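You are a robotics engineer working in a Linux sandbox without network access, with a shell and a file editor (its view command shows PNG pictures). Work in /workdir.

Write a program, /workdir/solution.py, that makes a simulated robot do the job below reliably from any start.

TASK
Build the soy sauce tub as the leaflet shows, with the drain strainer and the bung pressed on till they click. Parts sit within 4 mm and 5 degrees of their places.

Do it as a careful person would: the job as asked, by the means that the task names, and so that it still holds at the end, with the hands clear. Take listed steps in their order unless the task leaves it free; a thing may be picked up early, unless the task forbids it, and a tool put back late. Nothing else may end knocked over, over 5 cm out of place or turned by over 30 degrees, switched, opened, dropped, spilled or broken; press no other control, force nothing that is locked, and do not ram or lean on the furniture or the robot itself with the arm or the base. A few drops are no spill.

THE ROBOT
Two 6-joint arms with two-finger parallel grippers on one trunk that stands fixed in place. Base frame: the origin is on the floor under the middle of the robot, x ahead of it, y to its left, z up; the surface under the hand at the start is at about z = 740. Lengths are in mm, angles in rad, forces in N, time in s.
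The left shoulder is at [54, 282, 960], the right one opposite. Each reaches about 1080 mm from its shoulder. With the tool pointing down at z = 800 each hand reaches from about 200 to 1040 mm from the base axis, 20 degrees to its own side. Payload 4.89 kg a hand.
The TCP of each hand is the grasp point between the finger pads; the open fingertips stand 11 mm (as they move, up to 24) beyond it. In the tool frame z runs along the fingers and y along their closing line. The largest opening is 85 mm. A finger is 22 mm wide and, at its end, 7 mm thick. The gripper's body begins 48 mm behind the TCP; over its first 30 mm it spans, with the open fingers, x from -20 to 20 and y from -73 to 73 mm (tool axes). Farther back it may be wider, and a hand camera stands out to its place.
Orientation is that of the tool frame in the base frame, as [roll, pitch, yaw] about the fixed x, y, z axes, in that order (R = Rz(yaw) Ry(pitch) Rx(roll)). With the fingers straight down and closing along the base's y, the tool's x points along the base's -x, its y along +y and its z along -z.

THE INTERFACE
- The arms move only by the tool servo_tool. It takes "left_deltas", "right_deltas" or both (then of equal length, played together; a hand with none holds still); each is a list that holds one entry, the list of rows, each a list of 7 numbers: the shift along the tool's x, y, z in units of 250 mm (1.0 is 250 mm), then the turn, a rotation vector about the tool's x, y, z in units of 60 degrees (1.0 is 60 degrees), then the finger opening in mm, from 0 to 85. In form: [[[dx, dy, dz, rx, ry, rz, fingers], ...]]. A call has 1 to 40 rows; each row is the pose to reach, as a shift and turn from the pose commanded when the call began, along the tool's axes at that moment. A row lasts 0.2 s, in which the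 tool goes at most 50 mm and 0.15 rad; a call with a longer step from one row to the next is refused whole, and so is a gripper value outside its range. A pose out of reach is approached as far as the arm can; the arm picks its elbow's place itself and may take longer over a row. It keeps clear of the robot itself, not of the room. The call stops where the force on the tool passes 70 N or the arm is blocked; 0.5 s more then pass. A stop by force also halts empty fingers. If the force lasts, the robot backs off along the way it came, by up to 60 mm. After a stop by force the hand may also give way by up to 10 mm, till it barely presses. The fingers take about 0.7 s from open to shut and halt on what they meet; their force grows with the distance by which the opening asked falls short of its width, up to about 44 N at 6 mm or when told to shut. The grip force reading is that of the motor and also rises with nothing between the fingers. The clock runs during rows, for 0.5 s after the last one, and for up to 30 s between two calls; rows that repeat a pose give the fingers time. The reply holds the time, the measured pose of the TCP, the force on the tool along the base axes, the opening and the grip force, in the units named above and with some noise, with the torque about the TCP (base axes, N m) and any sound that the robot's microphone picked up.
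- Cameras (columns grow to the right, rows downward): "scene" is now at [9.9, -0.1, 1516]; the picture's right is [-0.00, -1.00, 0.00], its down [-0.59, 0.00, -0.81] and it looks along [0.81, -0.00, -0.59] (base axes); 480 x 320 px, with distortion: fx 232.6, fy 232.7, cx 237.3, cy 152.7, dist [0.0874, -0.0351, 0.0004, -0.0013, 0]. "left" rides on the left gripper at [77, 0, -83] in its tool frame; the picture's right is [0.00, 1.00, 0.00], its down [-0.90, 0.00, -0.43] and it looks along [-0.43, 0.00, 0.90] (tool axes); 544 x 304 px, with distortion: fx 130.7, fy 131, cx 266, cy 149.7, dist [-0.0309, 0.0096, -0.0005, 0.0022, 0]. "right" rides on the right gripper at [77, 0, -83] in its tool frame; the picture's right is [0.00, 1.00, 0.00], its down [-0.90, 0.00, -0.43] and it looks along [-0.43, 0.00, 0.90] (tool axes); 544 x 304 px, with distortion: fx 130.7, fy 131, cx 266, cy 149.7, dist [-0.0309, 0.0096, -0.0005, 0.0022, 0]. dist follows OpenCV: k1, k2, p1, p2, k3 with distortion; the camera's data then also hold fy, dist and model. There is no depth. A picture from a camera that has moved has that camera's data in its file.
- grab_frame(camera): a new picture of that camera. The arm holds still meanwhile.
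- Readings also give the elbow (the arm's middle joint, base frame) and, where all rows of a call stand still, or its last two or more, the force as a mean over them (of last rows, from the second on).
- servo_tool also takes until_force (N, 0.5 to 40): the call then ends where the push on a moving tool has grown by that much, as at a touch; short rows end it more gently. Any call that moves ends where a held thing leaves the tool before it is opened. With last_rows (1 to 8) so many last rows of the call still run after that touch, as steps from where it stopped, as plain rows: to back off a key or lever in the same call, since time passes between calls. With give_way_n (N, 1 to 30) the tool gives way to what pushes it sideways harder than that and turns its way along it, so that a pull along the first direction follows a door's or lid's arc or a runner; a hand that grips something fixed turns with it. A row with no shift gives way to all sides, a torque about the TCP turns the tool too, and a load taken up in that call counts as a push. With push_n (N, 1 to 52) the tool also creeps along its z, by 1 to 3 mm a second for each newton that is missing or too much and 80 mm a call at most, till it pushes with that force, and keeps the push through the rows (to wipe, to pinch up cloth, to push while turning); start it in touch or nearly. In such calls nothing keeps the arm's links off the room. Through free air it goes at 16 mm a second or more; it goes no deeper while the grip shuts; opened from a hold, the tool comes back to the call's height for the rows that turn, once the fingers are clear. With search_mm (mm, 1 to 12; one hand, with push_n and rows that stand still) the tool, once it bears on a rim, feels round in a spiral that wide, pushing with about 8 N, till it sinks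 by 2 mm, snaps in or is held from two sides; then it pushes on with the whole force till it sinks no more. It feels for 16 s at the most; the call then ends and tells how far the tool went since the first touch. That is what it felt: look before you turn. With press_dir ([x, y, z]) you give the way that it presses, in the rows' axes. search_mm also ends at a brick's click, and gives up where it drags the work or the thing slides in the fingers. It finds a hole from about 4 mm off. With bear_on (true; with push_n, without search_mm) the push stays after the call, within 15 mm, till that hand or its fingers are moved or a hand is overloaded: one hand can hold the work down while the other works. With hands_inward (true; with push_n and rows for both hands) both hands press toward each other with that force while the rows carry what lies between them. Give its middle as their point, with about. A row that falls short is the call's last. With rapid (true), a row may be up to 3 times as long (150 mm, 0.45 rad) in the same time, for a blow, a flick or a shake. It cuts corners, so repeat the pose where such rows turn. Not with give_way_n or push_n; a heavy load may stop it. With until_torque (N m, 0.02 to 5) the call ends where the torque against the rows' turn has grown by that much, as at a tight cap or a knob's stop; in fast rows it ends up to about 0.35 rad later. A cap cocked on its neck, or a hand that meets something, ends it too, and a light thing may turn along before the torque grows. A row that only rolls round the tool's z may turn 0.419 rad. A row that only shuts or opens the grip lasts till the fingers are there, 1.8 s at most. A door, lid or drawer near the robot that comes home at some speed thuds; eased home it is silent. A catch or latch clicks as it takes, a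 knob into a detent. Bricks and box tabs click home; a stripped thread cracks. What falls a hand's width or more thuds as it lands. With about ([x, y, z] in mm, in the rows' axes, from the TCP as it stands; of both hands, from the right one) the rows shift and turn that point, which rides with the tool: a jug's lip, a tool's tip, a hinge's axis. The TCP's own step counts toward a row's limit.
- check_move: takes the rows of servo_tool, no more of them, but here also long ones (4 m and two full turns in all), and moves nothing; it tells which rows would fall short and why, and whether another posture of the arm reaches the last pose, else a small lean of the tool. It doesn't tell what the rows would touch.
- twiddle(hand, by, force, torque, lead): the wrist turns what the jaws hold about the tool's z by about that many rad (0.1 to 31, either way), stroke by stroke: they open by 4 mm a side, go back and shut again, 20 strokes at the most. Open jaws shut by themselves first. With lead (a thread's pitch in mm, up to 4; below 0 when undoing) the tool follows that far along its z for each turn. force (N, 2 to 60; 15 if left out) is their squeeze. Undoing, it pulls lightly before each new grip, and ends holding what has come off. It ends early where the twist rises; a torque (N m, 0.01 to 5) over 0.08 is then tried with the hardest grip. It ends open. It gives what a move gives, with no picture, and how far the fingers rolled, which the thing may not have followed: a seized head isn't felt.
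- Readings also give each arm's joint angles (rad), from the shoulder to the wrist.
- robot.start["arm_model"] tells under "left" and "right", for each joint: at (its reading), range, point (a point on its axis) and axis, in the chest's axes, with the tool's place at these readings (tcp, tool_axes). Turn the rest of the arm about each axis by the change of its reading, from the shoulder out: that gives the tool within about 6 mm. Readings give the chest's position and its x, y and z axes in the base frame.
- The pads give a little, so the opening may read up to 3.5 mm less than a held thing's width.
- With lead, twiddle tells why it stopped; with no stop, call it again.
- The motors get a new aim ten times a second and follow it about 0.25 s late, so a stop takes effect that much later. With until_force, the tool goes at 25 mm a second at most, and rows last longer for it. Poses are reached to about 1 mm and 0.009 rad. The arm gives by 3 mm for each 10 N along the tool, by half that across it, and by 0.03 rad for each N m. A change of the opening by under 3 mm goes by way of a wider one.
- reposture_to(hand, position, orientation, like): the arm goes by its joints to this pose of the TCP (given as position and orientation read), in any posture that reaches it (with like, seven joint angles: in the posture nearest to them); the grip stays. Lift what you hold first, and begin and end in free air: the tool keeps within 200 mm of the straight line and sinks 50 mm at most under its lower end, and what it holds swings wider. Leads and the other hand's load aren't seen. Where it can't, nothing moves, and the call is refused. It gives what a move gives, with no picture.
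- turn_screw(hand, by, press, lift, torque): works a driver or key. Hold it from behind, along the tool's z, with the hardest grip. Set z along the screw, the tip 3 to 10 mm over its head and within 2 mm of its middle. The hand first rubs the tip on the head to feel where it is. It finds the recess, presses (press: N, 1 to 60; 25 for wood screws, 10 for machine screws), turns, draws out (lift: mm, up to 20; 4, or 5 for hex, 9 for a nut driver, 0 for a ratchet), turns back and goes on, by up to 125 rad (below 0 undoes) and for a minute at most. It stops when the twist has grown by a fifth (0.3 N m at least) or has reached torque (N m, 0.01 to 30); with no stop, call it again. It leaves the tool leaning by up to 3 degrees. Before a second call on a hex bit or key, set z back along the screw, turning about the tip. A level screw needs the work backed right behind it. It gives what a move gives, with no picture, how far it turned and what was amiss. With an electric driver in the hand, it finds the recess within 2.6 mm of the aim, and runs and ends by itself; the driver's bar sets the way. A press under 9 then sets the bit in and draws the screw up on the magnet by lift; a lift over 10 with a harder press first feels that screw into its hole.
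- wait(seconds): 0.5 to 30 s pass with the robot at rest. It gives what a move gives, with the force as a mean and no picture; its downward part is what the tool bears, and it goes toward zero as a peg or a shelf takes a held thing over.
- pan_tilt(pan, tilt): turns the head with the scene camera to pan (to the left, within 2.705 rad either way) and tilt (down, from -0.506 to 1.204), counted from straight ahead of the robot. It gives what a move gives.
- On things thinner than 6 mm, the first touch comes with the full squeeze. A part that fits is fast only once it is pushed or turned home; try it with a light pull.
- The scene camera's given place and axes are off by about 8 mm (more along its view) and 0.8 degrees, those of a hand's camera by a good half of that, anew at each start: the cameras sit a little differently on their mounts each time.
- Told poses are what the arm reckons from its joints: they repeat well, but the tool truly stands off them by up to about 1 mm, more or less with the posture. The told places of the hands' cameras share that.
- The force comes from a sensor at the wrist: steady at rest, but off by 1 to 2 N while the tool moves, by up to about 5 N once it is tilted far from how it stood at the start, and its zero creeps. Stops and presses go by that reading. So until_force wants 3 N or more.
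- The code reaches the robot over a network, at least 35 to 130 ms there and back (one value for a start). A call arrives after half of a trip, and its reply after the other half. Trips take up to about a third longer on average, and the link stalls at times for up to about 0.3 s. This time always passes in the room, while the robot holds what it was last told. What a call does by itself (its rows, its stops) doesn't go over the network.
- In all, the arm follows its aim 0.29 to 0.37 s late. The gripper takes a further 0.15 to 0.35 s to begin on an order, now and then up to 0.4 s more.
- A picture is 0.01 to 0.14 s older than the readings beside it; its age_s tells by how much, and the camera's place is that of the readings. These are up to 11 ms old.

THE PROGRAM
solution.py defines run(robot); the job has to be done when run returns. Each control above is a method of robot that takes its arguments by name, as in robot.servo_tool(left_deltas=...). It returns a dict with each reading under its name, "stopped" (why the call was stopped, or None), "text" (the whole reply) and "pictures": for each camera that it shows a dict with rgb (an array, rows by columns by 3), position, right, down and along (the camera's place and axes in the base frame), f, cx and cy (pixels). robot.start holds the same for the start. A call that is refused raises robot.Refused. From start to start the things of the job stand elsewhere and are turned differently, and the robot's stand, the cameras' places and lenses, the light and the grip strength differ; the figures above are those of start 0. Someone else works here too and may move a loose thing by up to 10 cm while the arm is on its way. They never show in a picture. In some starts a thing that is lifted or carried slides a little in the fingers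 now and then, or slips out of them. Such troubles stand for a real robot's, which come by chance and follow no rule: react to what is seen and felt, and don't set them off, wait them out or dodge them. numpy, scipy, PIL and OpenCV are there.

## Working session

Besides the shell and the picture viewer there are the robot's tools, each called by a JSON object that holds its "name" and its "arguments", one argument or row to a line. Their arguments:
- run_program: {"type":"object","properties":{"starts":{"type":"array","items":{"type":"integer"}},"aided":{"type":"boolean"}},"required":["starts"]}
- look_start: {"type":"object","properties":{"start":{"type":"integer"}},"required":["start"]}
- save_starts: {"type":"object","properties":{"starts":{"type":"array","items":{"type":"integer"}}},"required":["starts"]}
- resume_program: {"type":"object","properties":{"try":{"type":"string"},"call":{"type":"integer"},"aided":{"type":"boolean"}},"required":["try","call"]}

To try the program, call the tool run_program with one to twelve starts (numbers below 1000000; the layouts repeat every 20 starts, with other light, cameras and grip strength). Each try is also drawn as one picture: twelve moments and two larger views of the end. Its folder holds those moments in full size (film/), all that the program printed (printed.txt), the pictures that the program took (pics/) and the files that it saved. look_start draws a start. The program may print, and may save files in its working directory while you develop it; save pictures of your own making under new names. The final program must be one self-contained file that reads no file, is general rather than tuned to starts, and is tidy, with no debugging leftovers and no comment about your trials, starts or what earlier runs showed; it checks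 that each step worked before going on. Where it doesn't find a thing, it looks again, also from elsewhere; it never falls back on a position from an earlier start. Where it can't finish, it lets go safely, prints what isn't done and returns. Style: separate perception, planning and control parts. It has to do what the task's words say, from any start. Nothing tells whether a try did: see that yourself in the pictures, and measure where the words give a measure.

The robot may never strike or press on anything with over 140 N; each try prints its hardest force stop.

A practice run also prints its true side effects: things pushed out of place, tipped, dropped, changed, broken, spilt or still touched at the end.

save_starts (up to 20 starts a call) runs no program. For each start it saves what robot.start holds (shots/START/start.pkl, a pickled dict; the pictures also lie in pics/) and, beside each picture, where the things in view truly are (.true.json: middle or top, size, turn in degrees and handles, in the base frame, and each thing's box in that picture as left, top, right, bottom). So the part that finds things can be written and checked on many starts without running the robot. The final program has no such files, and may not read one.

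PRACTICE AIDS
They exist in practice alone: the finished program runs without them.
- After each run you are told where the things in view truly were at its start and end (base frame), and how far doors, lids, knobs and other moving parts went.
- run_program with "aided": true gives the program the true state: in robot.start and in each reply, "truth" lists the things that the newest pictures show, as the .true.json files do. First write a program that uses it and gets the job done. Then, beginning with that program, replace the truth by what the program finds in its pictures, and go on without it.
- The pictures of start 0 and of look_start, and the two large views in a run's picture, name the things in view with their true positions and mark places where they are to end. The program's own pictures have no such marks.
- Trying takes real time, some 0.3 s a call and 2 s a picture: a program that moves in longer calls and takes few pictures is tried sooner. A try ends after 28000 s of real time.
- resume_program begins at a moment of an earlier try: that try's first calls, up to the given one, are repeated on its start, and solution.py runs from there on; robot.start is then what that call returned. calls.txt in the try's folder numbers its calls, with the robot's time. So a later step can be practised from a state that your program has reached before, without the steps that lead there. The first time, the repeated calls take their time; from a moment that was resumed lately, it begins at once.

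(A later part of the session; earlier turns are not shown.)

View /workdir/v/all0.png

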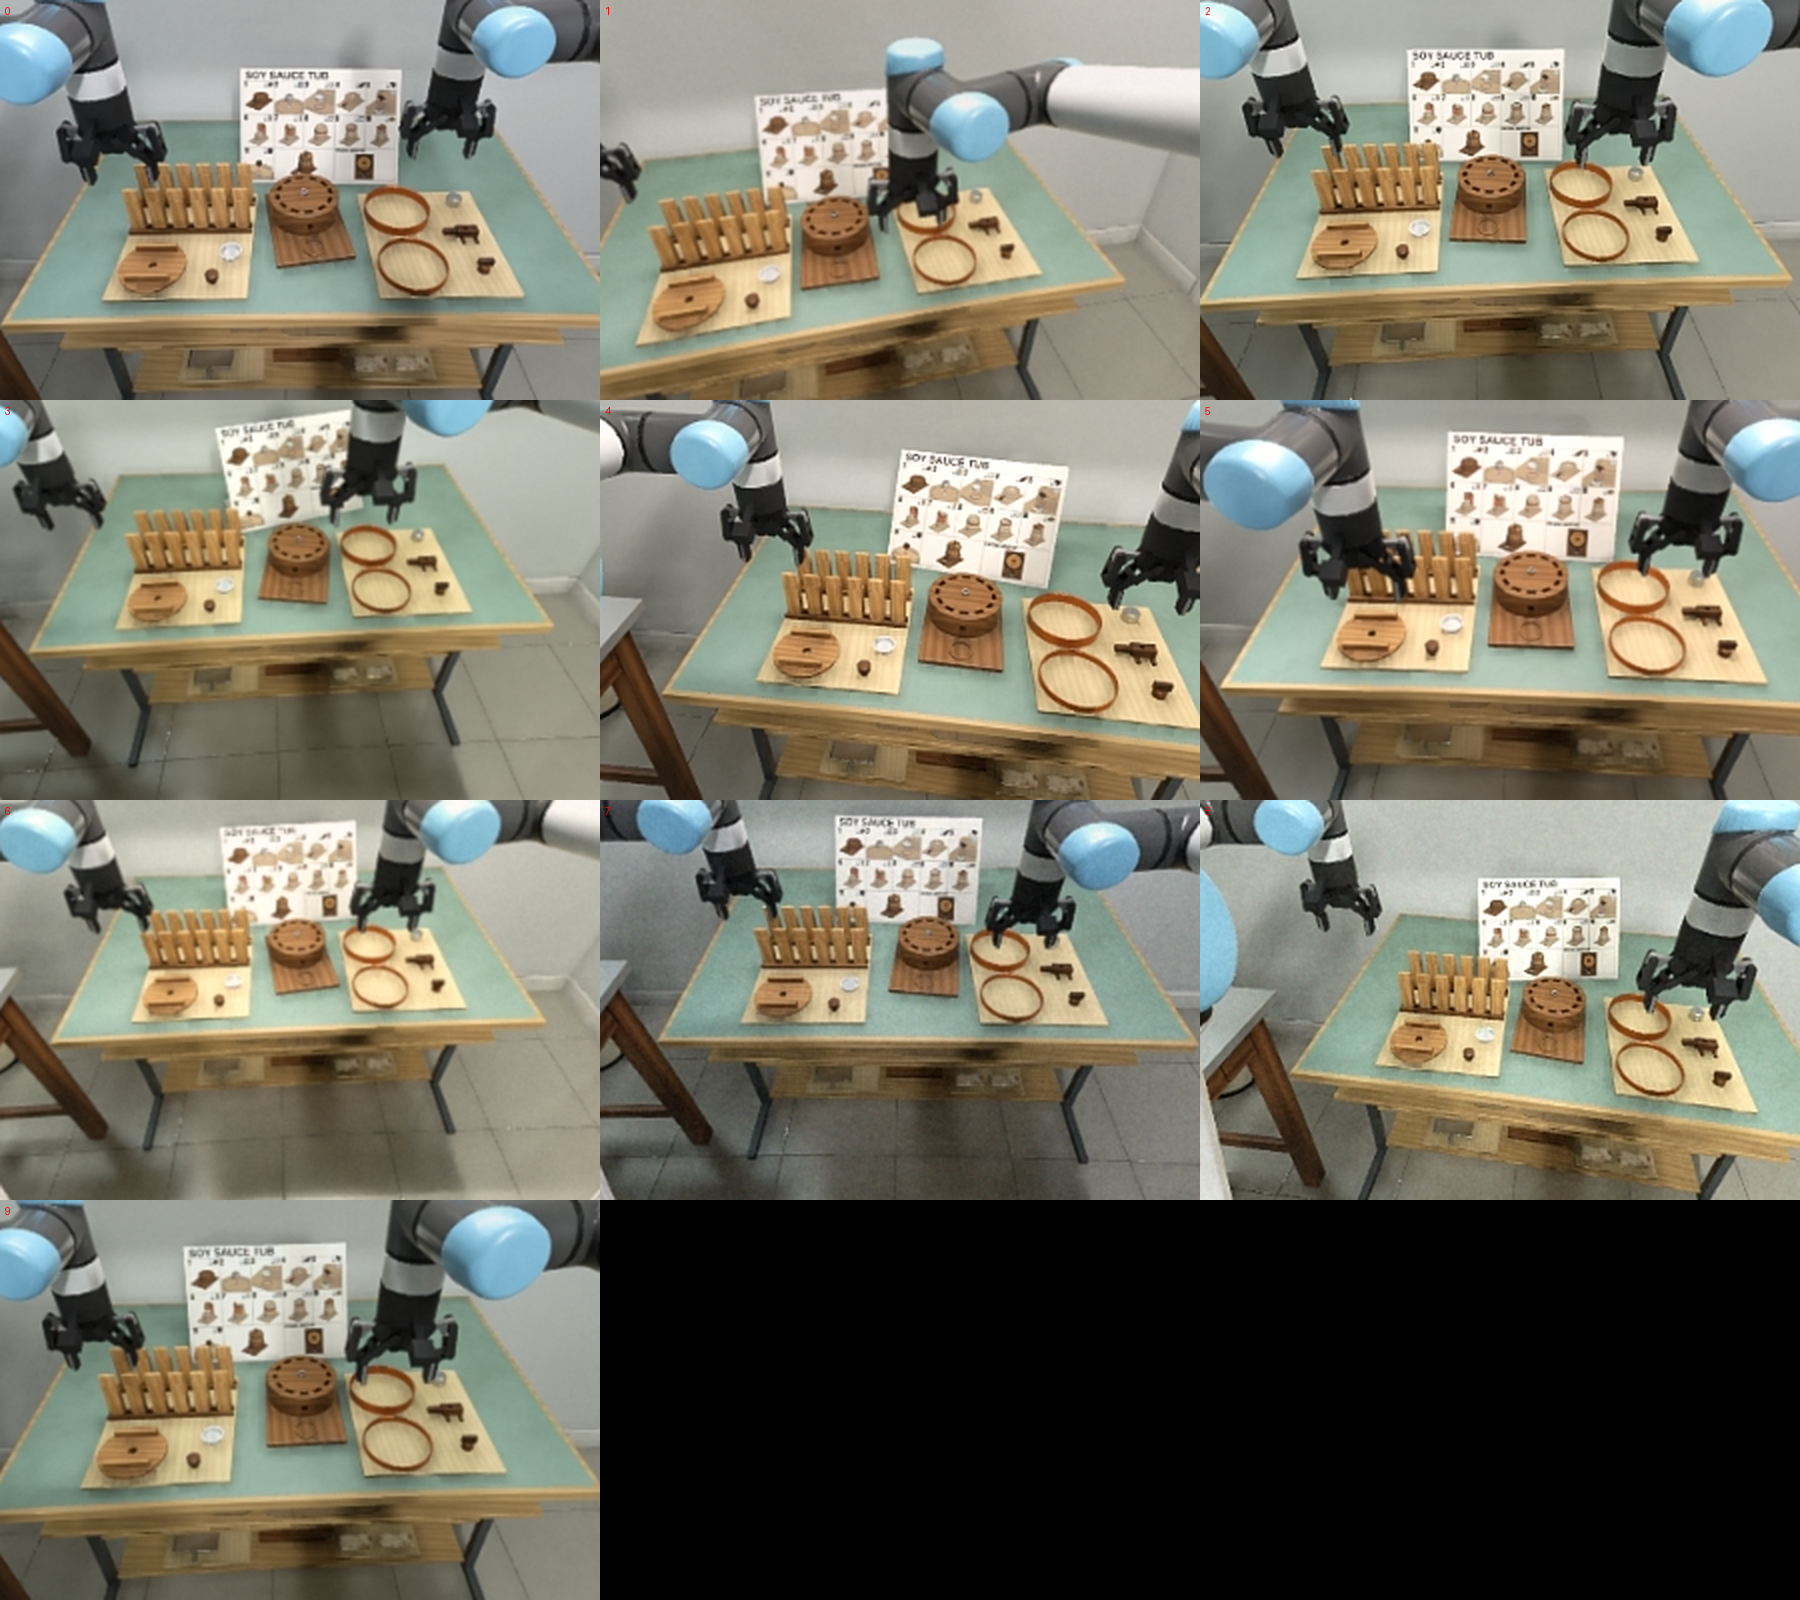

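View /workdir/v/all1.png

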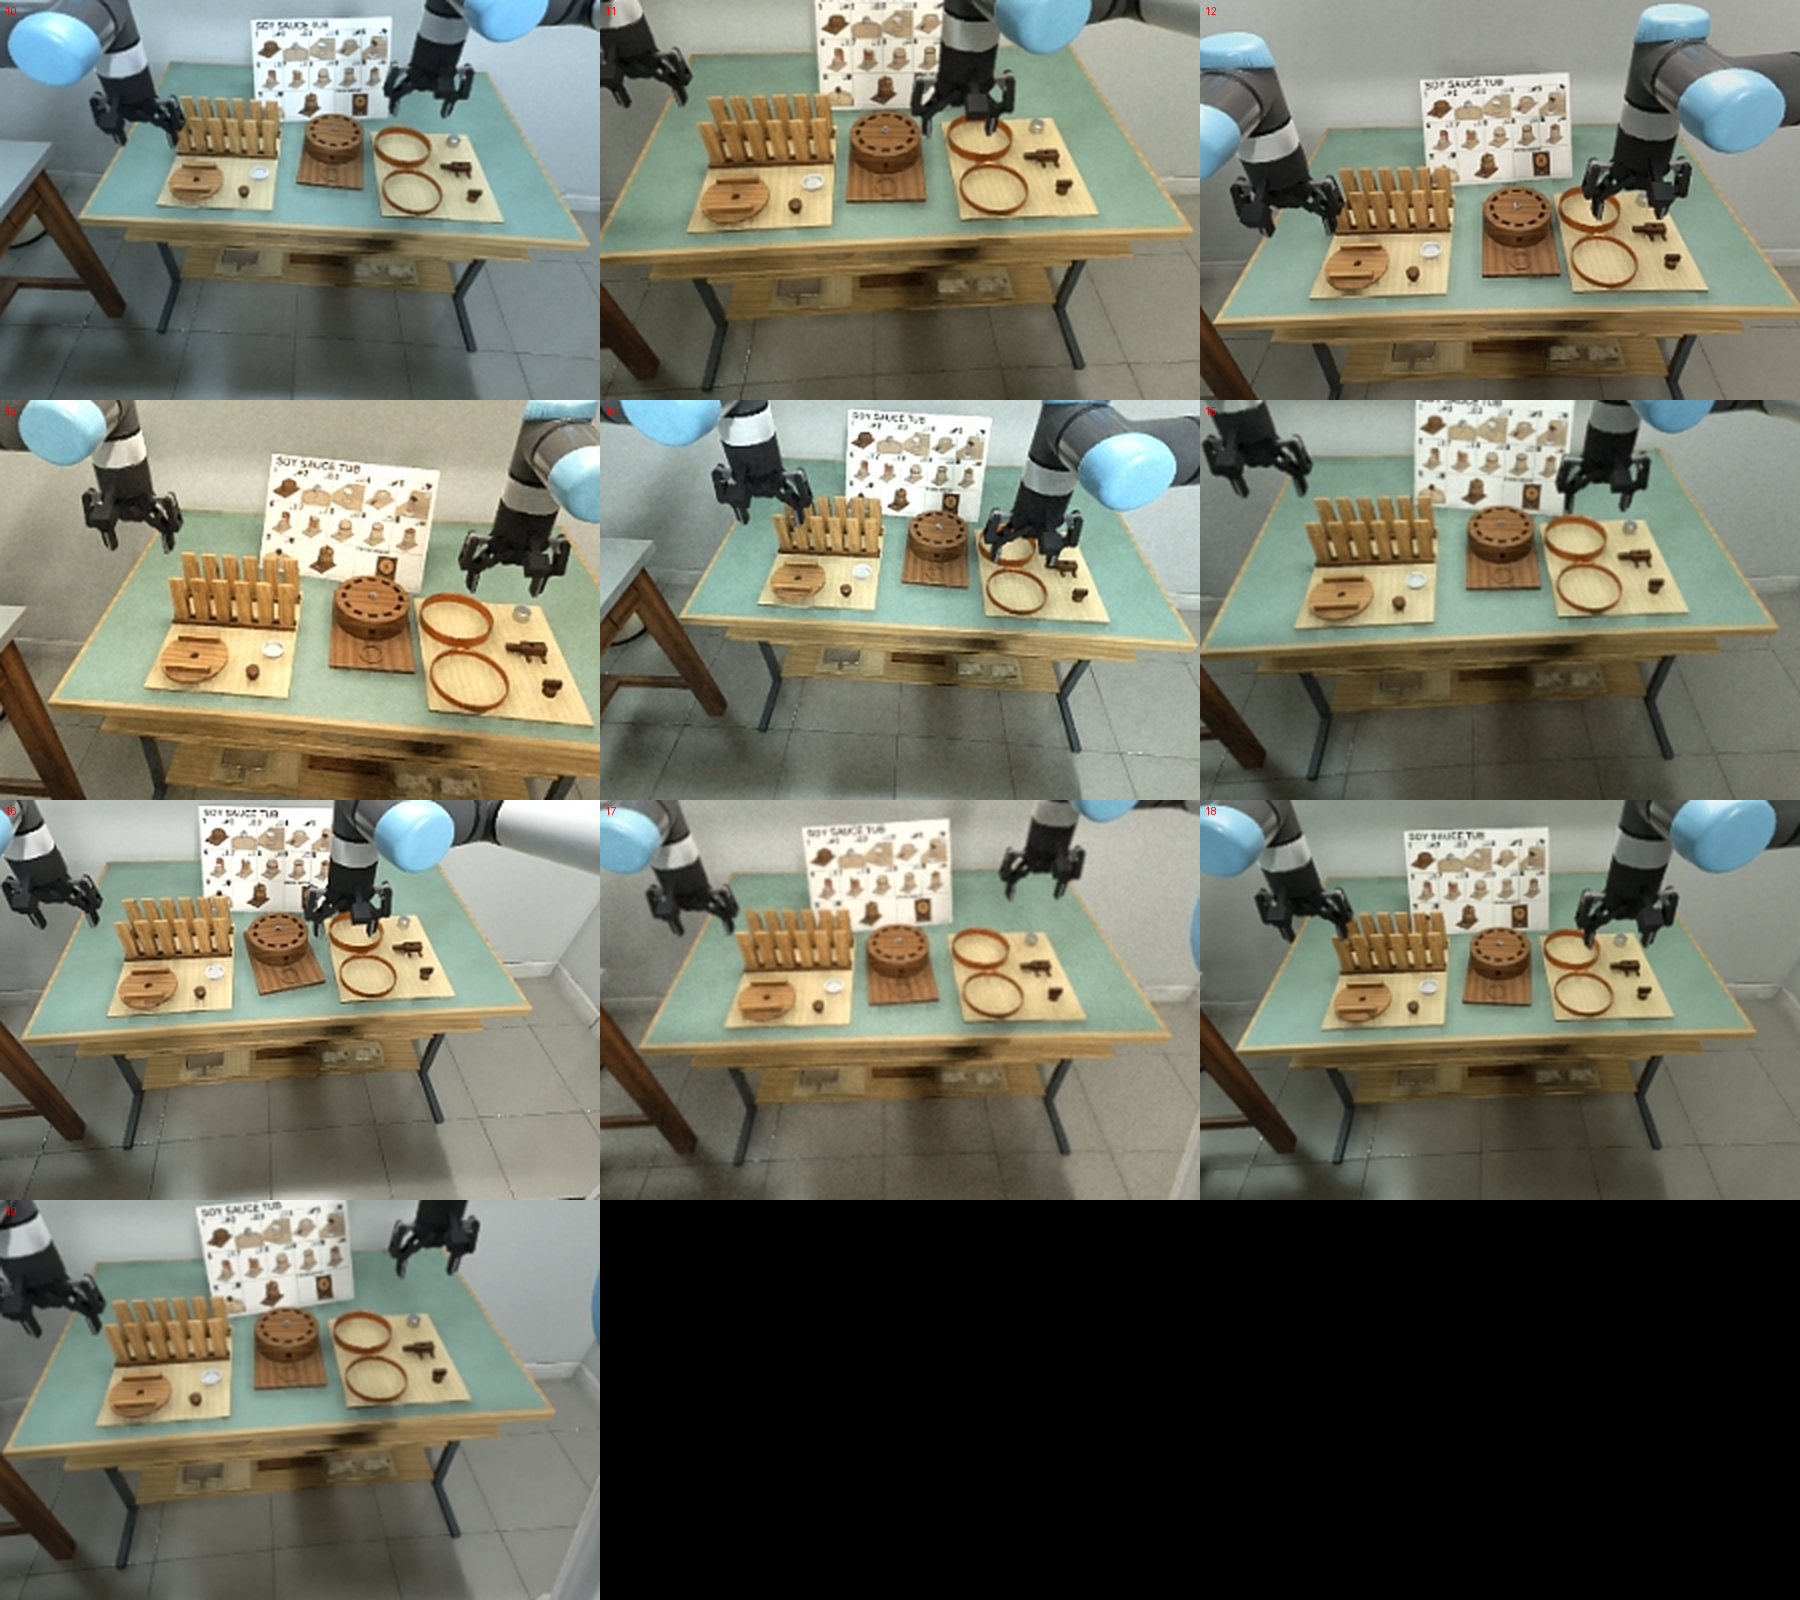

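```bash
cd /workdir; cat > geo.py <<'EOF'
import numpy as np, cv2, json, pickle
from PIL import Image
def loadpic(path):
    p=json.load(open(path.replace('.png','.json')))
    p={k:(np.array(v) if isinstance(v,list) else v) for k,v in p.items()}
    p['rgb']=np.array(Image.open(path).convert('RGB'))
    return p
def KRD(p):
    K=np.array([[p['f'],0,p['cx']],[0,p.get('fy',p['f']),p['cy']],[0,0,1.]])
    R=np.array([p['right'],p['down'],p['along']])
    return K,R,np.array(p.get('dist',np.zeros(5)),float)
def ray(p,uv):
    K,R,D=KRD(p)
    uv=np.atleast_2d(np.array(uv,float))
    n=cv2.undistortPointsIter(uv[:,None,:],K,D,None,None,(3,50,1e-9))[:,0,:]
    d=np.c_[n,np.ones(len(n))]@R
    return d/np.linalg.norm(d,axis=1,keepdims=True)
def onz(p,uv,z):
    d=ray(p,uv); t=(z-p['position'][2])/d[:,2]
    return p['position']+d*t[:,None]
def proj(p,X):
    K,R,D=KRD(p)
    c=(np.asarray(X,float)-p['position'])@R.T
    x=c[...,0]/c[...,2]; y=c[...,1]/c[...,2]; r2=x*x+y*y
    k=1+D[0]*r2+D[1]*r2*r2
    xd=x*k+2*D[2]*x*y+D[3]*(r2+2*x*x); yd=y*k+D[2]*(r2+2*y*y)+2*D[3]*x*y
    return np.stack([K[0,0]*xd+K[0,2],K[1,1]*yd+K[1,2]],-1)
def tri(obs):
    A=np.zeros((3,3));b=np.zeros(3)
    for p,uv in obs:
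        d=ray(p,uv)[0];M=np.eye(3)-np.outer(d,d);A+=M;b+=M@p['position']
    X=np.linalg.solve(A,b)
    return X,[np.round(proj(p,X)-np.array(uv),2) for p,uv in obs]
def plane_view(p,o,ex,ey,w,h,s):
    """resample the picture on a plane: origin o (centre), ex to the right, ey downward, w x h mm, s px/mm"""
    u=(np.arange(int(w*s))+.5)/s-w/2; v=(np.arange(int(h*s))+.5)/s-h/2
    X=np.array(o,float)+u[None,:,None]*np.array(ex,float)+v[:,None,None]*np.array(ey,float)
    uv=proj(p,X).astype(np.float32)
    return cv2.remap(p['rgb'],uv[...,0],uv[...,1],cv2.INTER_CUBIC)
EOF
python3 -c "
from geo import *
p=loadpic('shots/0/pics/000_scene.png')
print(onz(p,[[866/3,485/3],[632/3,485/3]],740))
for z in (950,980,1010,1040): print(onz(p,[[873/3,315/3],[630/3,312/3]],z))
for n,uv,z in [('lid',(499,606),770),('bung',(588,622),770),('strainer',(950,509),765),('spigot',(968,556),780),('key',(998,603),780),('tubc',(726,499),812),('dishplace',(738,582),752)]:
    print(n,onz(p,[np.array(uv)/3],z))
"
```

```text
[[ 991.80101896 -276.23134832  740.        ]
 [ 991.9417843   142.00125493  740.        ]]
[[1245.3643553  -306.63921063  950.        ]
 [1260.58326534  155.66581953  950.        ]]
[[1179.88037887 -290.39154929  980.        ]
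 [1194.29263291  147.40968069  980.        ]]
[[1114.39640244 -274.14388795 1010.        ]
 [1128.00200047  139.15354185 1010.        ]]
[[1048.91242601 -257.89622661 1040.        ]
 [1061.71136803  130.897403   1040.        ]]
lid [[683.34710696 295.65463107 770.        ]]
bung [[653.34286789 168.26228454 770.        ]]
strainer [[ 896.83807472 -393.08621822  765.        ]]
spigot [[ 771.60280604 -381.71074156  780.        ]]
key [[ 680.16945657 -394.79745968  780.        ]]
tubc [[864.88587659 -23.18160324 812.        ]]
dishplace [[743.7713365  -39.69043132 752.        ]]
```

{"name": "look_start", "arguments": {
  "start": 0
}}

```text
time_s: 0.0
left_position: [596.3, 260.4, 1078.2]
left_orientation: [-3.141, 0.0, -3.141]
left_force: [0.0, 0.0, 0.0]
left_wrist_torque: [0.0, 0.0, 0.0]
left_finger_gap: 85.1
left_gripper_force: 0.1
left_joint angles: [0.047, 0.133, 0.0, 1.597, 1.728, 1.571, 0.047]
left_elbow: [115.0, 409.9, 1380.9]
right_position: [671.8, -257.0, 1067.4]
right_orientation: [-3.141, 0.0, 3.141]
right_force: [0.0, 0.0, 0.0]
right_wrist_torque: [0.0, 0.0, 0.0]
right_finger_gap: 85.1
right_gripper_force: 0.1
right_joint angles: [0.047, 0.312, 0.0, 1.4, 1.712, 1.571, 0.047]
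right_elbow: [190.0, -406.9, 1363.8]
chest position: [-0.1, 0.2, 960.0]
chest axes: [[1.0, 0.0, 0.0], [0.0, 1.0, 0.0], [0.0, 0.0, 1.0]]
head pan, tilt: [0.0, 0.63]
pictures: runs/002_start0/pics/000_scene.png, runs/002_start0/pics/000_right.png, runs/002_start0/pics/000_left.png
```

```bash
cd /workdir; cat > base.py <<'EOF'
import numpy as np, cv2, time, pickle
from scipy.spatial.transform import Rotation as Rot
from PIL import Image
np.set_printoptions(precision=2,suppress=True,linewidth=160)
DOWN=np.diag([-1.,1.,-1.])
def Rz(d): return Rot.from_euler('z',d,degrees=True).as_matrix()
def Ry(d): return Rot.from_euler('y',d,degrees=True).as_matrix()
def Rx(d): return Rot.from_euler('x',d,degrees=True).as_matrix()
class Arm:
    def __init__(s,robot,side):
        s.r=robot; s.side=side; s.upd(robot.start); s.grip=85. if s.gap>80 else max(0.,s.gap-6)
    def upd(s,rep):
        s.rep=rep
        s.p=np.array(rep[s.side+'_position'],float); s.R=Rot.from_euler('xyz',rep[s.side+'_orientation']).as_matrix()
        s.f=np.array(rep[s.side+'_force']); s.gap=rep[s.side+'_finger_gap']; s.t=np.array(rep[s.side+'_wrist_torque'])
    def rows(s,p,R,grip,step=45,astep=0.14,minrows=1):
        d=s.R.T@(np.array(p,float)-s.p); w=Rot.from_matrix(s.R.T@R).as_rotvec()
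        n=max(minrows,int(np.ceil(max(np.linalg.norm(d)/step,np.linalg.norm(w)/astep))))
        return [list(map(float,np.r_[d*k/n/250,w*k/n/np.radians(60),grip])) for k in range(1,n+1)]
    def call(s,rows,**kw):
        rep=s.r.servo_tool(**{s.side+'_deltas':[rows]},**kw); s.upd(rep); return rep
    def go(s,p=None,R=None,grip=None,step=45,hold=0,say=True,minrows=1,**kw):
        p=s.p if p is None else np.array(p,float); R=s.R if R is None else R
        if grip is not None: s.grip=grip
        rows=s.rows(p,R,s.grip,step,minrows=minrows)
        while len(rows)+hold>40:
            s.call(rows[:25],**kw); rows=s.rows(p,R,s.grip,step)
        rep=s.call(rows+[rows[-1]]*hold,**kw)
        if say: print(s.side,'t',rep['time_s'],'to',p,'at',s.p,'err',s.p-p,'rot',np.degrees(Rot.from_matrix(s.R@R.T).as_rotvec()),'f',s.f,'gap',s.gap,rep['stopped'],'pics',list(rep.get('pictures',{})))
        return rep
    def snap(s):
        return s.r.grab_frame(camera=s.side)['pictures'][s.side]
EOF
cat > e1.py <<'EOF'
def run(robot):
    R=Arm(robot,'right'); L=Arm(robot,'left')
    rep=L.go([600,350,1080]); print(rep['text']); print(rep.keys())
    n=np.array([np.cos(np.radians(19)),0,-np.sin(np.radians(19))]); up=np.array([np.sin(np.radians(19)),0,np.cos(np.radians(19))])
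    R.go([800,-200,1000],Ry(-44)@DOWN,grip=85)
    for h,ys in ((235,(-200,-70,60)),(165,(60,-70,-200))):
        for y in ys:
            c=np.array([992,y,740])+up*h-n*175
            Rt=Ry(-44)@DOWN
            R.go(c-Rt@np.array([77,0,-83]),Rt); rep=robot.grab_frame(camera='right')
    print(rep['text']); print(rep.keys())
    R.go([850,-200,1000],DOWN)
    for p in ([950,-200,860],[860,-390,850],[770,-385,850],[690,-395,850],[700,-260,870],[870,-260,870],[865,-25,900],[760,-40,870]):
        R.go(p,DOWN); R.snap()
    R.go([700,-300,1000])
    for p in ([690,295,850],[660,170,830],[735,135,900],[820,235,930],[915,235,930]):
        L.go(p,DOWN); L.snap()
EOF
cat base.py e1.py > solution.py
```

```text
(no output)
```

{"name": "run_program", "arguments": {
  "starts": [0],
  "aided": true
}}

```text
start 0: the program ran to its end; ended at 43 s after 42 calls; force stops 0; side effects: none; picture: runs/003_start0/film.png
truly, at the start (base frame, mm): tub bottom middle [836.0, -36.0, 780.0], turned -81.0 degrees; stave middle [819.0, 354.0, 812.0], turned -90.0 degrees; stave middle [819.0, 306.0, 812.0], turned -90.0 degrees; stave middle [819.0, 258.0, 812.0], turned -90.0 degrees; stave middle [819.0, 210.0, 812.0], turned -90.0 degrees; stave middle [818.0, 162.0, 812.0], turned -90.0 degrees; stave middle [818.0, 114.0, 812.0], turned -90.0 degrees; stave middle [914.0, 354.0, 812.0], turned -90.0 degrees; stave middle [914.0, 306.0, 812.0], turned -90.0 degrees; stave middle [914.0, 258.0, 812.0], turned -90.0 degrees; stave middle [914.0, 210.0, 812.0], turned -90.0 degrees; stave middle [913.0, 162.0, 812.0], turned -90.0 degrees; stave middle [913.0, 114.0, 812.0], turned -90.0 degrees; broad hoop middle [868.0, -255.0, 763.0], turned -89.0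 degrees; narrow hoop middle [698.0, -259.0, 758.0], turned -89.0 degrees; drip dish middle [736.0, 134.0, 757.0], turned -90.0 degrees
truly, at the end (base frame, mm): tub bottom middle [836.0, -36.0, 780.0], turned -81.0 degrees; stave middle [819.0, 354.0, 812.0], turned -90.0 degrees; stave middle [819.0, 306.0, 812.0], turned -90.0 degrees; stave middle [819.0, 258.0, 812.0], turned -90.0 degrees; stave middle [819.0, 210.0, 812.0], turned -90.0 degrees; stave middle [818.0, 162.0, 812.0], turned -90.0 degrees; stave middle [818.0, 114.0, 812.0], turned -90.0 degrees; stave middle [914.0, 354.0, 812.0], turned -90.0 degrees; stave middle [914.0, 306.0, 812.0], turned -90.0 degrees; stave middle [914.0, 258.0, 812.0], turned -90.0 degrees; stave middle [914.0, 210.0, 812.0], turned -90.0 degrees; stave middle [913.0, 162.0, 812.0], turned -90.0 degrees; stave middle [913.0, 114.0, 812.0], turned -90.0 degrees; broad hoop middle [868.0, -255.0, 763.0], turned -89.0 degrees; narrow hoop middle [698.0, -259.0, 758.0], turned -89.0 degrees; drip dish middle [736.0, 134.0, 757.0], turned -90.0 degrees
1.8 to [993.3  -70.   946.77] at [993.8 -70.4 947.4] err [ 0.5  -0.4   0.63] rot [ 0.52 -0.29  0.41] f [-1.3  2.6  2. ] gap 85.1 None pics []
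right t 14.1 to [ 993.3  -200.    946.77] at [ 993.3 -198.   946.6] err [ 0.    2.   -0.17] rot [-0.23  0.34 -0.19] f [-1.8  1.9  2.2] gap 85.1 None pics []
taken
dict_keys(['stopped', 'text', 'taken', 'truth', 'pictures'])
right t 16.9 to [ 850. -200. 1000.] at [ 849.5 -201.8  999.4] err [-0.5 -1.8 -0.6] rot [-0.21 -0.29 -0.09] f [0.2 0.  0.6] gap 85.1 None pics []
right t 18.6 to [ 950. -200.  860.] at [ 947.9 -200.4  859.3] err [-2.1 -0.4 -0.7] rot [ 0.21 -0.11 -0.09] f [-0.2 -0.7  0. ] gap 85.1 None pics []
right t 21.2 to [ 860. -390.  850.] at [ 862.5 -387.9  851.2] err [2.5 2.1 1.2] rot [-0.09  0.29  0.02] f [ 0.5 -0.2  0.5] gap 85.1 None pics []
right t 23.5 to [ 770. -385.  850.] at [ 769.9 -386.   850.3] err [-0.1 -1.   0.3] rot [-0.09  0.23  0.02] f [0.5 0.3 1. ] gap 85.1 None pics []
right t 24.7 to [ 690. -395.  850.] at [ 690.2 -395.6  849.2] err [ 0.2 -0.6 -0.8] rot [-0.03 -0.29  0.09] f [ 0.2 -0.4  0.7] gap 85.1 None pics []
right t 27.2 to [ 700. -260.  870.] at [ 699.9 -260.7  871.6] err [-0.1 -0.7  1.6] rot [ 0.03 -0.11  0.15] f [ 0.5 -0.1  1. ] gap 85.1 None pics []
right t 29.9 to [ 870. -260.  870.] at [ 869.2 -259.5  868.6] err [-0.8  0.5 -1.4] rot [-0.09  0.17  0.09] f [0.  0.2 0. ] gap 85.1 None pics []
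right t 32.0 to [865. -25. 900.] at [866.3 -24.9 901.4] err [1.3 0.1 1.4] rot [ 0.21  0.23 -0.49] f [0.4 0.1 0.4] gap 85.1 None pics []
right t 33.4 to [760. -40. 870.] at [760.2 -40.6 869.5] err [ 0.2 -0.6 -0.5] rot [ 0.32 -0.52  0.04] f [0.2 0.2 0.7] gap 85.1 None pics []
right t 35.6 to [ 700. -300. 1000.] at [ 701.6 -299.5 1001.6] err [1.6 0.5 1.6] rot [-0.23  0.4   0.06] f [0.3 0.2 0.8] gap 85.1 None pics []
left t 37.5 to [690. 295. 850.] at [690.3 295.6 849.5] err [ 0.3  0.6 -0.5] rot [0.02 0.11 0.02] f [ 0.   0.  -0.5] gap 85.1 None pics []
left t 38.9 to [660. 170. 830.] at [660.  169.5 829.8] err [ 0.  -0.5 -0.2] rot [0.09 0.   0.02] f [ 0.3  0.4 -0.7] gap 85.1 None pics []
left t 40.3 to [735. 135. 900.] at [733.8 135.4 899.9] err [-1.2  0.4 -0.1] rot [0.02 0.11 0.02] f [ 0.1  0.3 -0.6] gap 85.1 None pics []
left t 41.9 to [820. 235. 930.] at [820.7 235.4 930.5] err [0.7 0.4 0.5] rot [-0.09  0.11  0.02] f [-0.3  0.4 -0.4] gap 85.1 None pics []
left t 43.3 to [915. 235. 930.] at [915.  234.8 931.1] err [ 0.  -0.2  1.1] rot [ 0.02 -0.11  0.02] f [ 0.1 -0.1 -0.3] gap 85.1 None pics []
```

```bash
cd /workdir; head -c 3500 runs/003_start0/printed.txt; ls runs/003_start0 runs/003_start0/pics | head -80 | tr '\n' ' '; cat runs/003_start0/calls.txt | head -8 | cut -c1-200
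```

```text
left t 1.1 to [ 600.  350. 1080.] at [ 600.3  350.1 1080. ] err [0.3 0.1 0. ] rot [-0.17 -0.    0.  ] f [ 0.4 -0.6 -0.4] gap 85.1 None pics []
time_s: 1.1
left_position: [600.3, 350.1, 1080.0]
left_orientation: [-3.138, 0.0, -3.141]
left_force: [0.4, -0.6, -0.4]
left_wrist_torque: [0.09, 0.05, 0.0]
left_finger_gap: 85.1
left_gripper_force: 0.1
left_joint angles: [-0.122, 0.096, 0.0, 1.632, 1.728, 1.566, -0.122]
left_elbow: [101.0, 418.0, 1382.9]
right_position: [671.8, -257.1, 1067.4]
right_orientation: [-3.141, 0.0, 3.141]
right_force: [-0.1, -0.1, -0.1]
right_wrist_torque: [0.01, -0.02, 0.01]
right_finger_gap: 85.1
right_gripper_force: 0.1
right_joint angles: [0.047, 0.312, 0.0, 1.4, 1.712, 1.571, 0.047]
right_elbow: [190.0, -406.9, 1363.8]
left joints allow a turn about the tool's z of: [2.793, -3.142]
chest position: [-0.1, -0.0, 960.0]
chest axes: [[1.0, 0.0, 0.0], [0.0, 1.0, 0.0002], [0.0, -0.0002, 1.0]]
head pan, tilt: [-0.002, 0.63]
dict_keys(['stopped', 'text', 'time_s', 'left_position', 'left_orientation', 'left_force', 'left_wrist_torque', 'left_finger_gap', 'left_gripper_force', 'left_joint angles', 'left_elbow', 'right_position', 'right_orientation', 'right_force', 'right_wrist_torque', 'right_finger_gap', 'right_gripper_force', 'right_joint angles', 'right_elbow', "left joints allow a turn about the tool's z of", 'chest position', 'chest axes', 'head pan, tilt', 'truth', 'pictures'])
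right t 3.1 to [ 800. -200. 1000.] at [ 799.9 -200.1  999.3] err [-0.1 -0.1 -0.7] rot [-0.15  0.11 -0.11] f [-2.1  2.8  1.8] gap 85.1 None pics []
right t 5.7 to [1016.09 -200.   1012.95] at [1016.1 -199.8 1014.5] err [0.01 0.2  1.55] rot [ 0.27 -0.12  0.29] f [-1.5  2.1  1.9] gap 85.1 None pics []
right t 7.9 to [1016.09  -70.   1012.95] at [1016.8  -70.4 1012.3] err [ 0.71 -0.4  -0.65] rot [-0.07 -0.12 -0.15] f [-0.8  2.3  1.8] gap 85.1 None pics []
right t 9.1 to [1016.09   60.   1012.95] at [1015.6  -16.4 1012.1] err [ -0.49 -76.4   -0.85] rot [-0.15 -0.   -0.11] f [-1.2  2.2  1.7] gap 85.1 None pics []
right t 10.3 to [993.3   60.   946.77] at [1001.1   25.8  975.5] err [  7.8  -34.2   28.73] rot [-0.07 -0.18 -0.1 ] f [-1.5  2.4  2.3] gap 85.1 None pics []
right t 11.8 to [993.3  -70.   946.77] at [993.8 -70.4 947.4] err [ 0.5  -0.4   0.63] rot [ 0.52 -0.29  0.41] f [-1.3  2.6  2. ] gap 85.1 None pics []
right t 14.1 to [ 993.3  -200.    946.77] at [ 993.3 -198.   946.6] err [ 0.    2.   -0.17] rot [-0.23  0.34 -0.19] f [-1.8  1.9  2.2] gap 85.1 None pics []
taken
dict_keys(['stopped', 'text', 'taken', 'truth', 'pictures'])
right t 16.9 to [ 850. -200. 1000.] at [ 849.5 -201.8  999.4] err [-0.5 -1.8 -0.6] rot [-0.21 -0.29 -0.09] f [0.2 0.  0.6] gap 85.1 None pics []
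right t 18.6 to [ 950. -200.  860.] at [ 947.9 -200.4  859.3] err [-2.1 -0.4 -0.7] rot [ 0.21 -0.11 -0.09] f [-0.2 -0.7  0. ] gap 85.1 None pics []
right t 21.2 to [ 860. -390.  850.] at [ 862.5 -387.9  851.2] err [2.5 2.1 1.2] rot [-0.09  0.29  0.02] f [ 0.5 -0.2  0.5] gap 85.1 None pics []
right t 23.5 to [ 770. -385.  850.] at [ 769.9 -386.   850.3] err [-0.1 -1.   0.3] rot [-0.09  0.23  0.02] f [0.5 0.3 1. ] gap 85.1 None pics []
right t 24.7 to [ 690. -395.  850.] at [ 690.2 -395.6  849.2] err [ 0.2 -0.6 -0.8] rot [-0.03 -0.29  0.09] f [ 0.2 -0.4  0.7] gap 85.1 None pics []
right t 27.2 to [ 700. -260.  870.] at [ 699.9 -260.7  871.6] err [-0.1 -0.7  1.6] rot [ 0.03 -0.11  0.15] f [ 0.5 -0.1  1. ] gap 85.1 None pics []
right t 29.9 to [ 870. -260.  870.] at [ 869.2 -259.5runs/003_start0: calls.txt film film.png pics printed.txt solution.py  runs/003_start0/pics: 000_left.json 000_left.png 000_right.json 000_right.png 000_scene.json 000_scene.png 005_right.json 005_right.png 007_right.json 007_right.png 009_right.json 009_right.png 011_right.json 011_right.png 014_right.json 014_right.png 016_right.json 016_right.png 020_right.json 020_right.png 022_right.json 022_right.png 025_right.json 025_right.png 027_right.json 027_right.png 029_right.json 029_right.png 032_right.json 032_right.png 034_right.json 034_right.png 036_right.json 036_right.png 040_left.json 040_left.png 042_left.json 042_left.png 044_left.json 044_left.png 047_left.json 047_left.png 049_left.json 049_left.png 1 1.1 s servo_tool
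2 3.1 s servo_tool
3 5.7 s servo_tool
4 5.8 s grab_frame
5 7.9 s servo_tool
6 8.0 s grab_frame
7 9.1 s servo_tool
8 9.2 s grab_frame
```

```bash
cd /workdir; python3 -c "
from geo import *
import glob
fs=sorted(glob.glob('runs/003_start0/pics/0*_right.png'))[1:7]
W=Image.new('RGB',(2*816,3*456))
for i,f in enumerate(fs):
    W.paste(Image.open(f).rotate(180).resize((816,456),Image.LANCZOS),((i%2)*816,(i//2)*456))
W.save('v/a.png')
"
```

```text
(no output)
```

View /workdir/v/a.png

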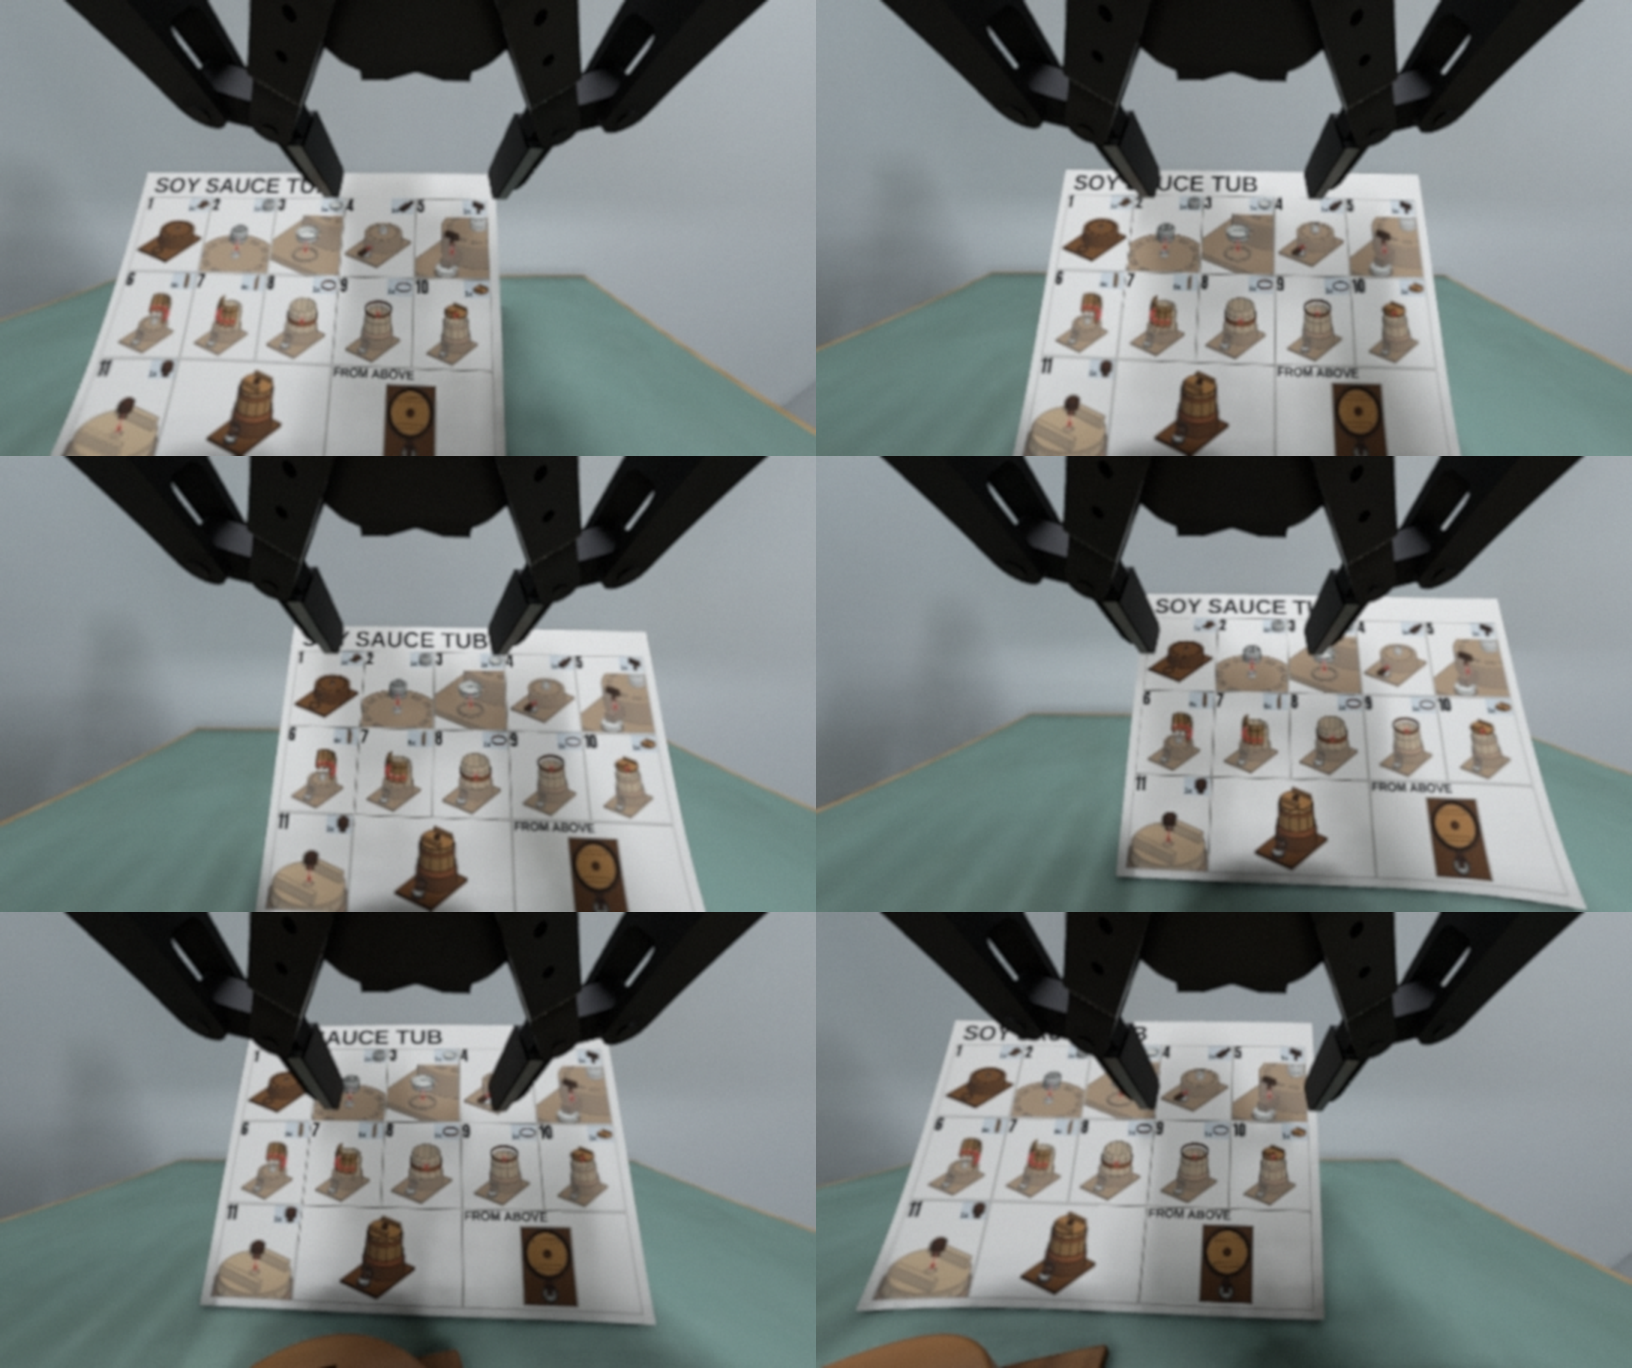

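```bash
cd /workdir; cat > mont.py <<'EOF'
import sys,glob
from PIL import Image, ImageDraw
def mont(fs,out='v/a.png',cols=3,crop=(136,0,408,230),s=2,rot=True):
    ims=[]
    for f in fs:
        im=Image.open(f).convert('RGB') if isinstance(f,str) else Image.fromarray(f)
        if crop: im=im.crop(crop)
        if rot: im=im.rotate(180)
        im=im.resize((int(im.width*s),int(im.height*s)),Image.BICUBIC)
        if isinstance(f,str): ImageDraw.Draw(im).text((3,3),f.split('/')[-1][:-4],fill=(255,0,0))
        ims.append(im)
    w=max(i.width for i in ims);h=max(i.height for i in ims)
    W=Image.new('RGB',(cols*w,((len(ims)+cols-1)//cols)*h))
    for i,im in enumerate(ims): W.paste(im,((i%cols)*w,(i//cols)*h))
    W.save(out)
EOF
python3 -c "
from mont import *
fs=sorted(glob.glob('runs/003_start0/pics/0*_right.png'))[8:]+sorted(glob.glob('runs/003_start0/pics/0*_left.png'))[1:]
mont(fs,cols=4,crop=(160,20,372,220),s=2)
"
```

```text
(no output)
```

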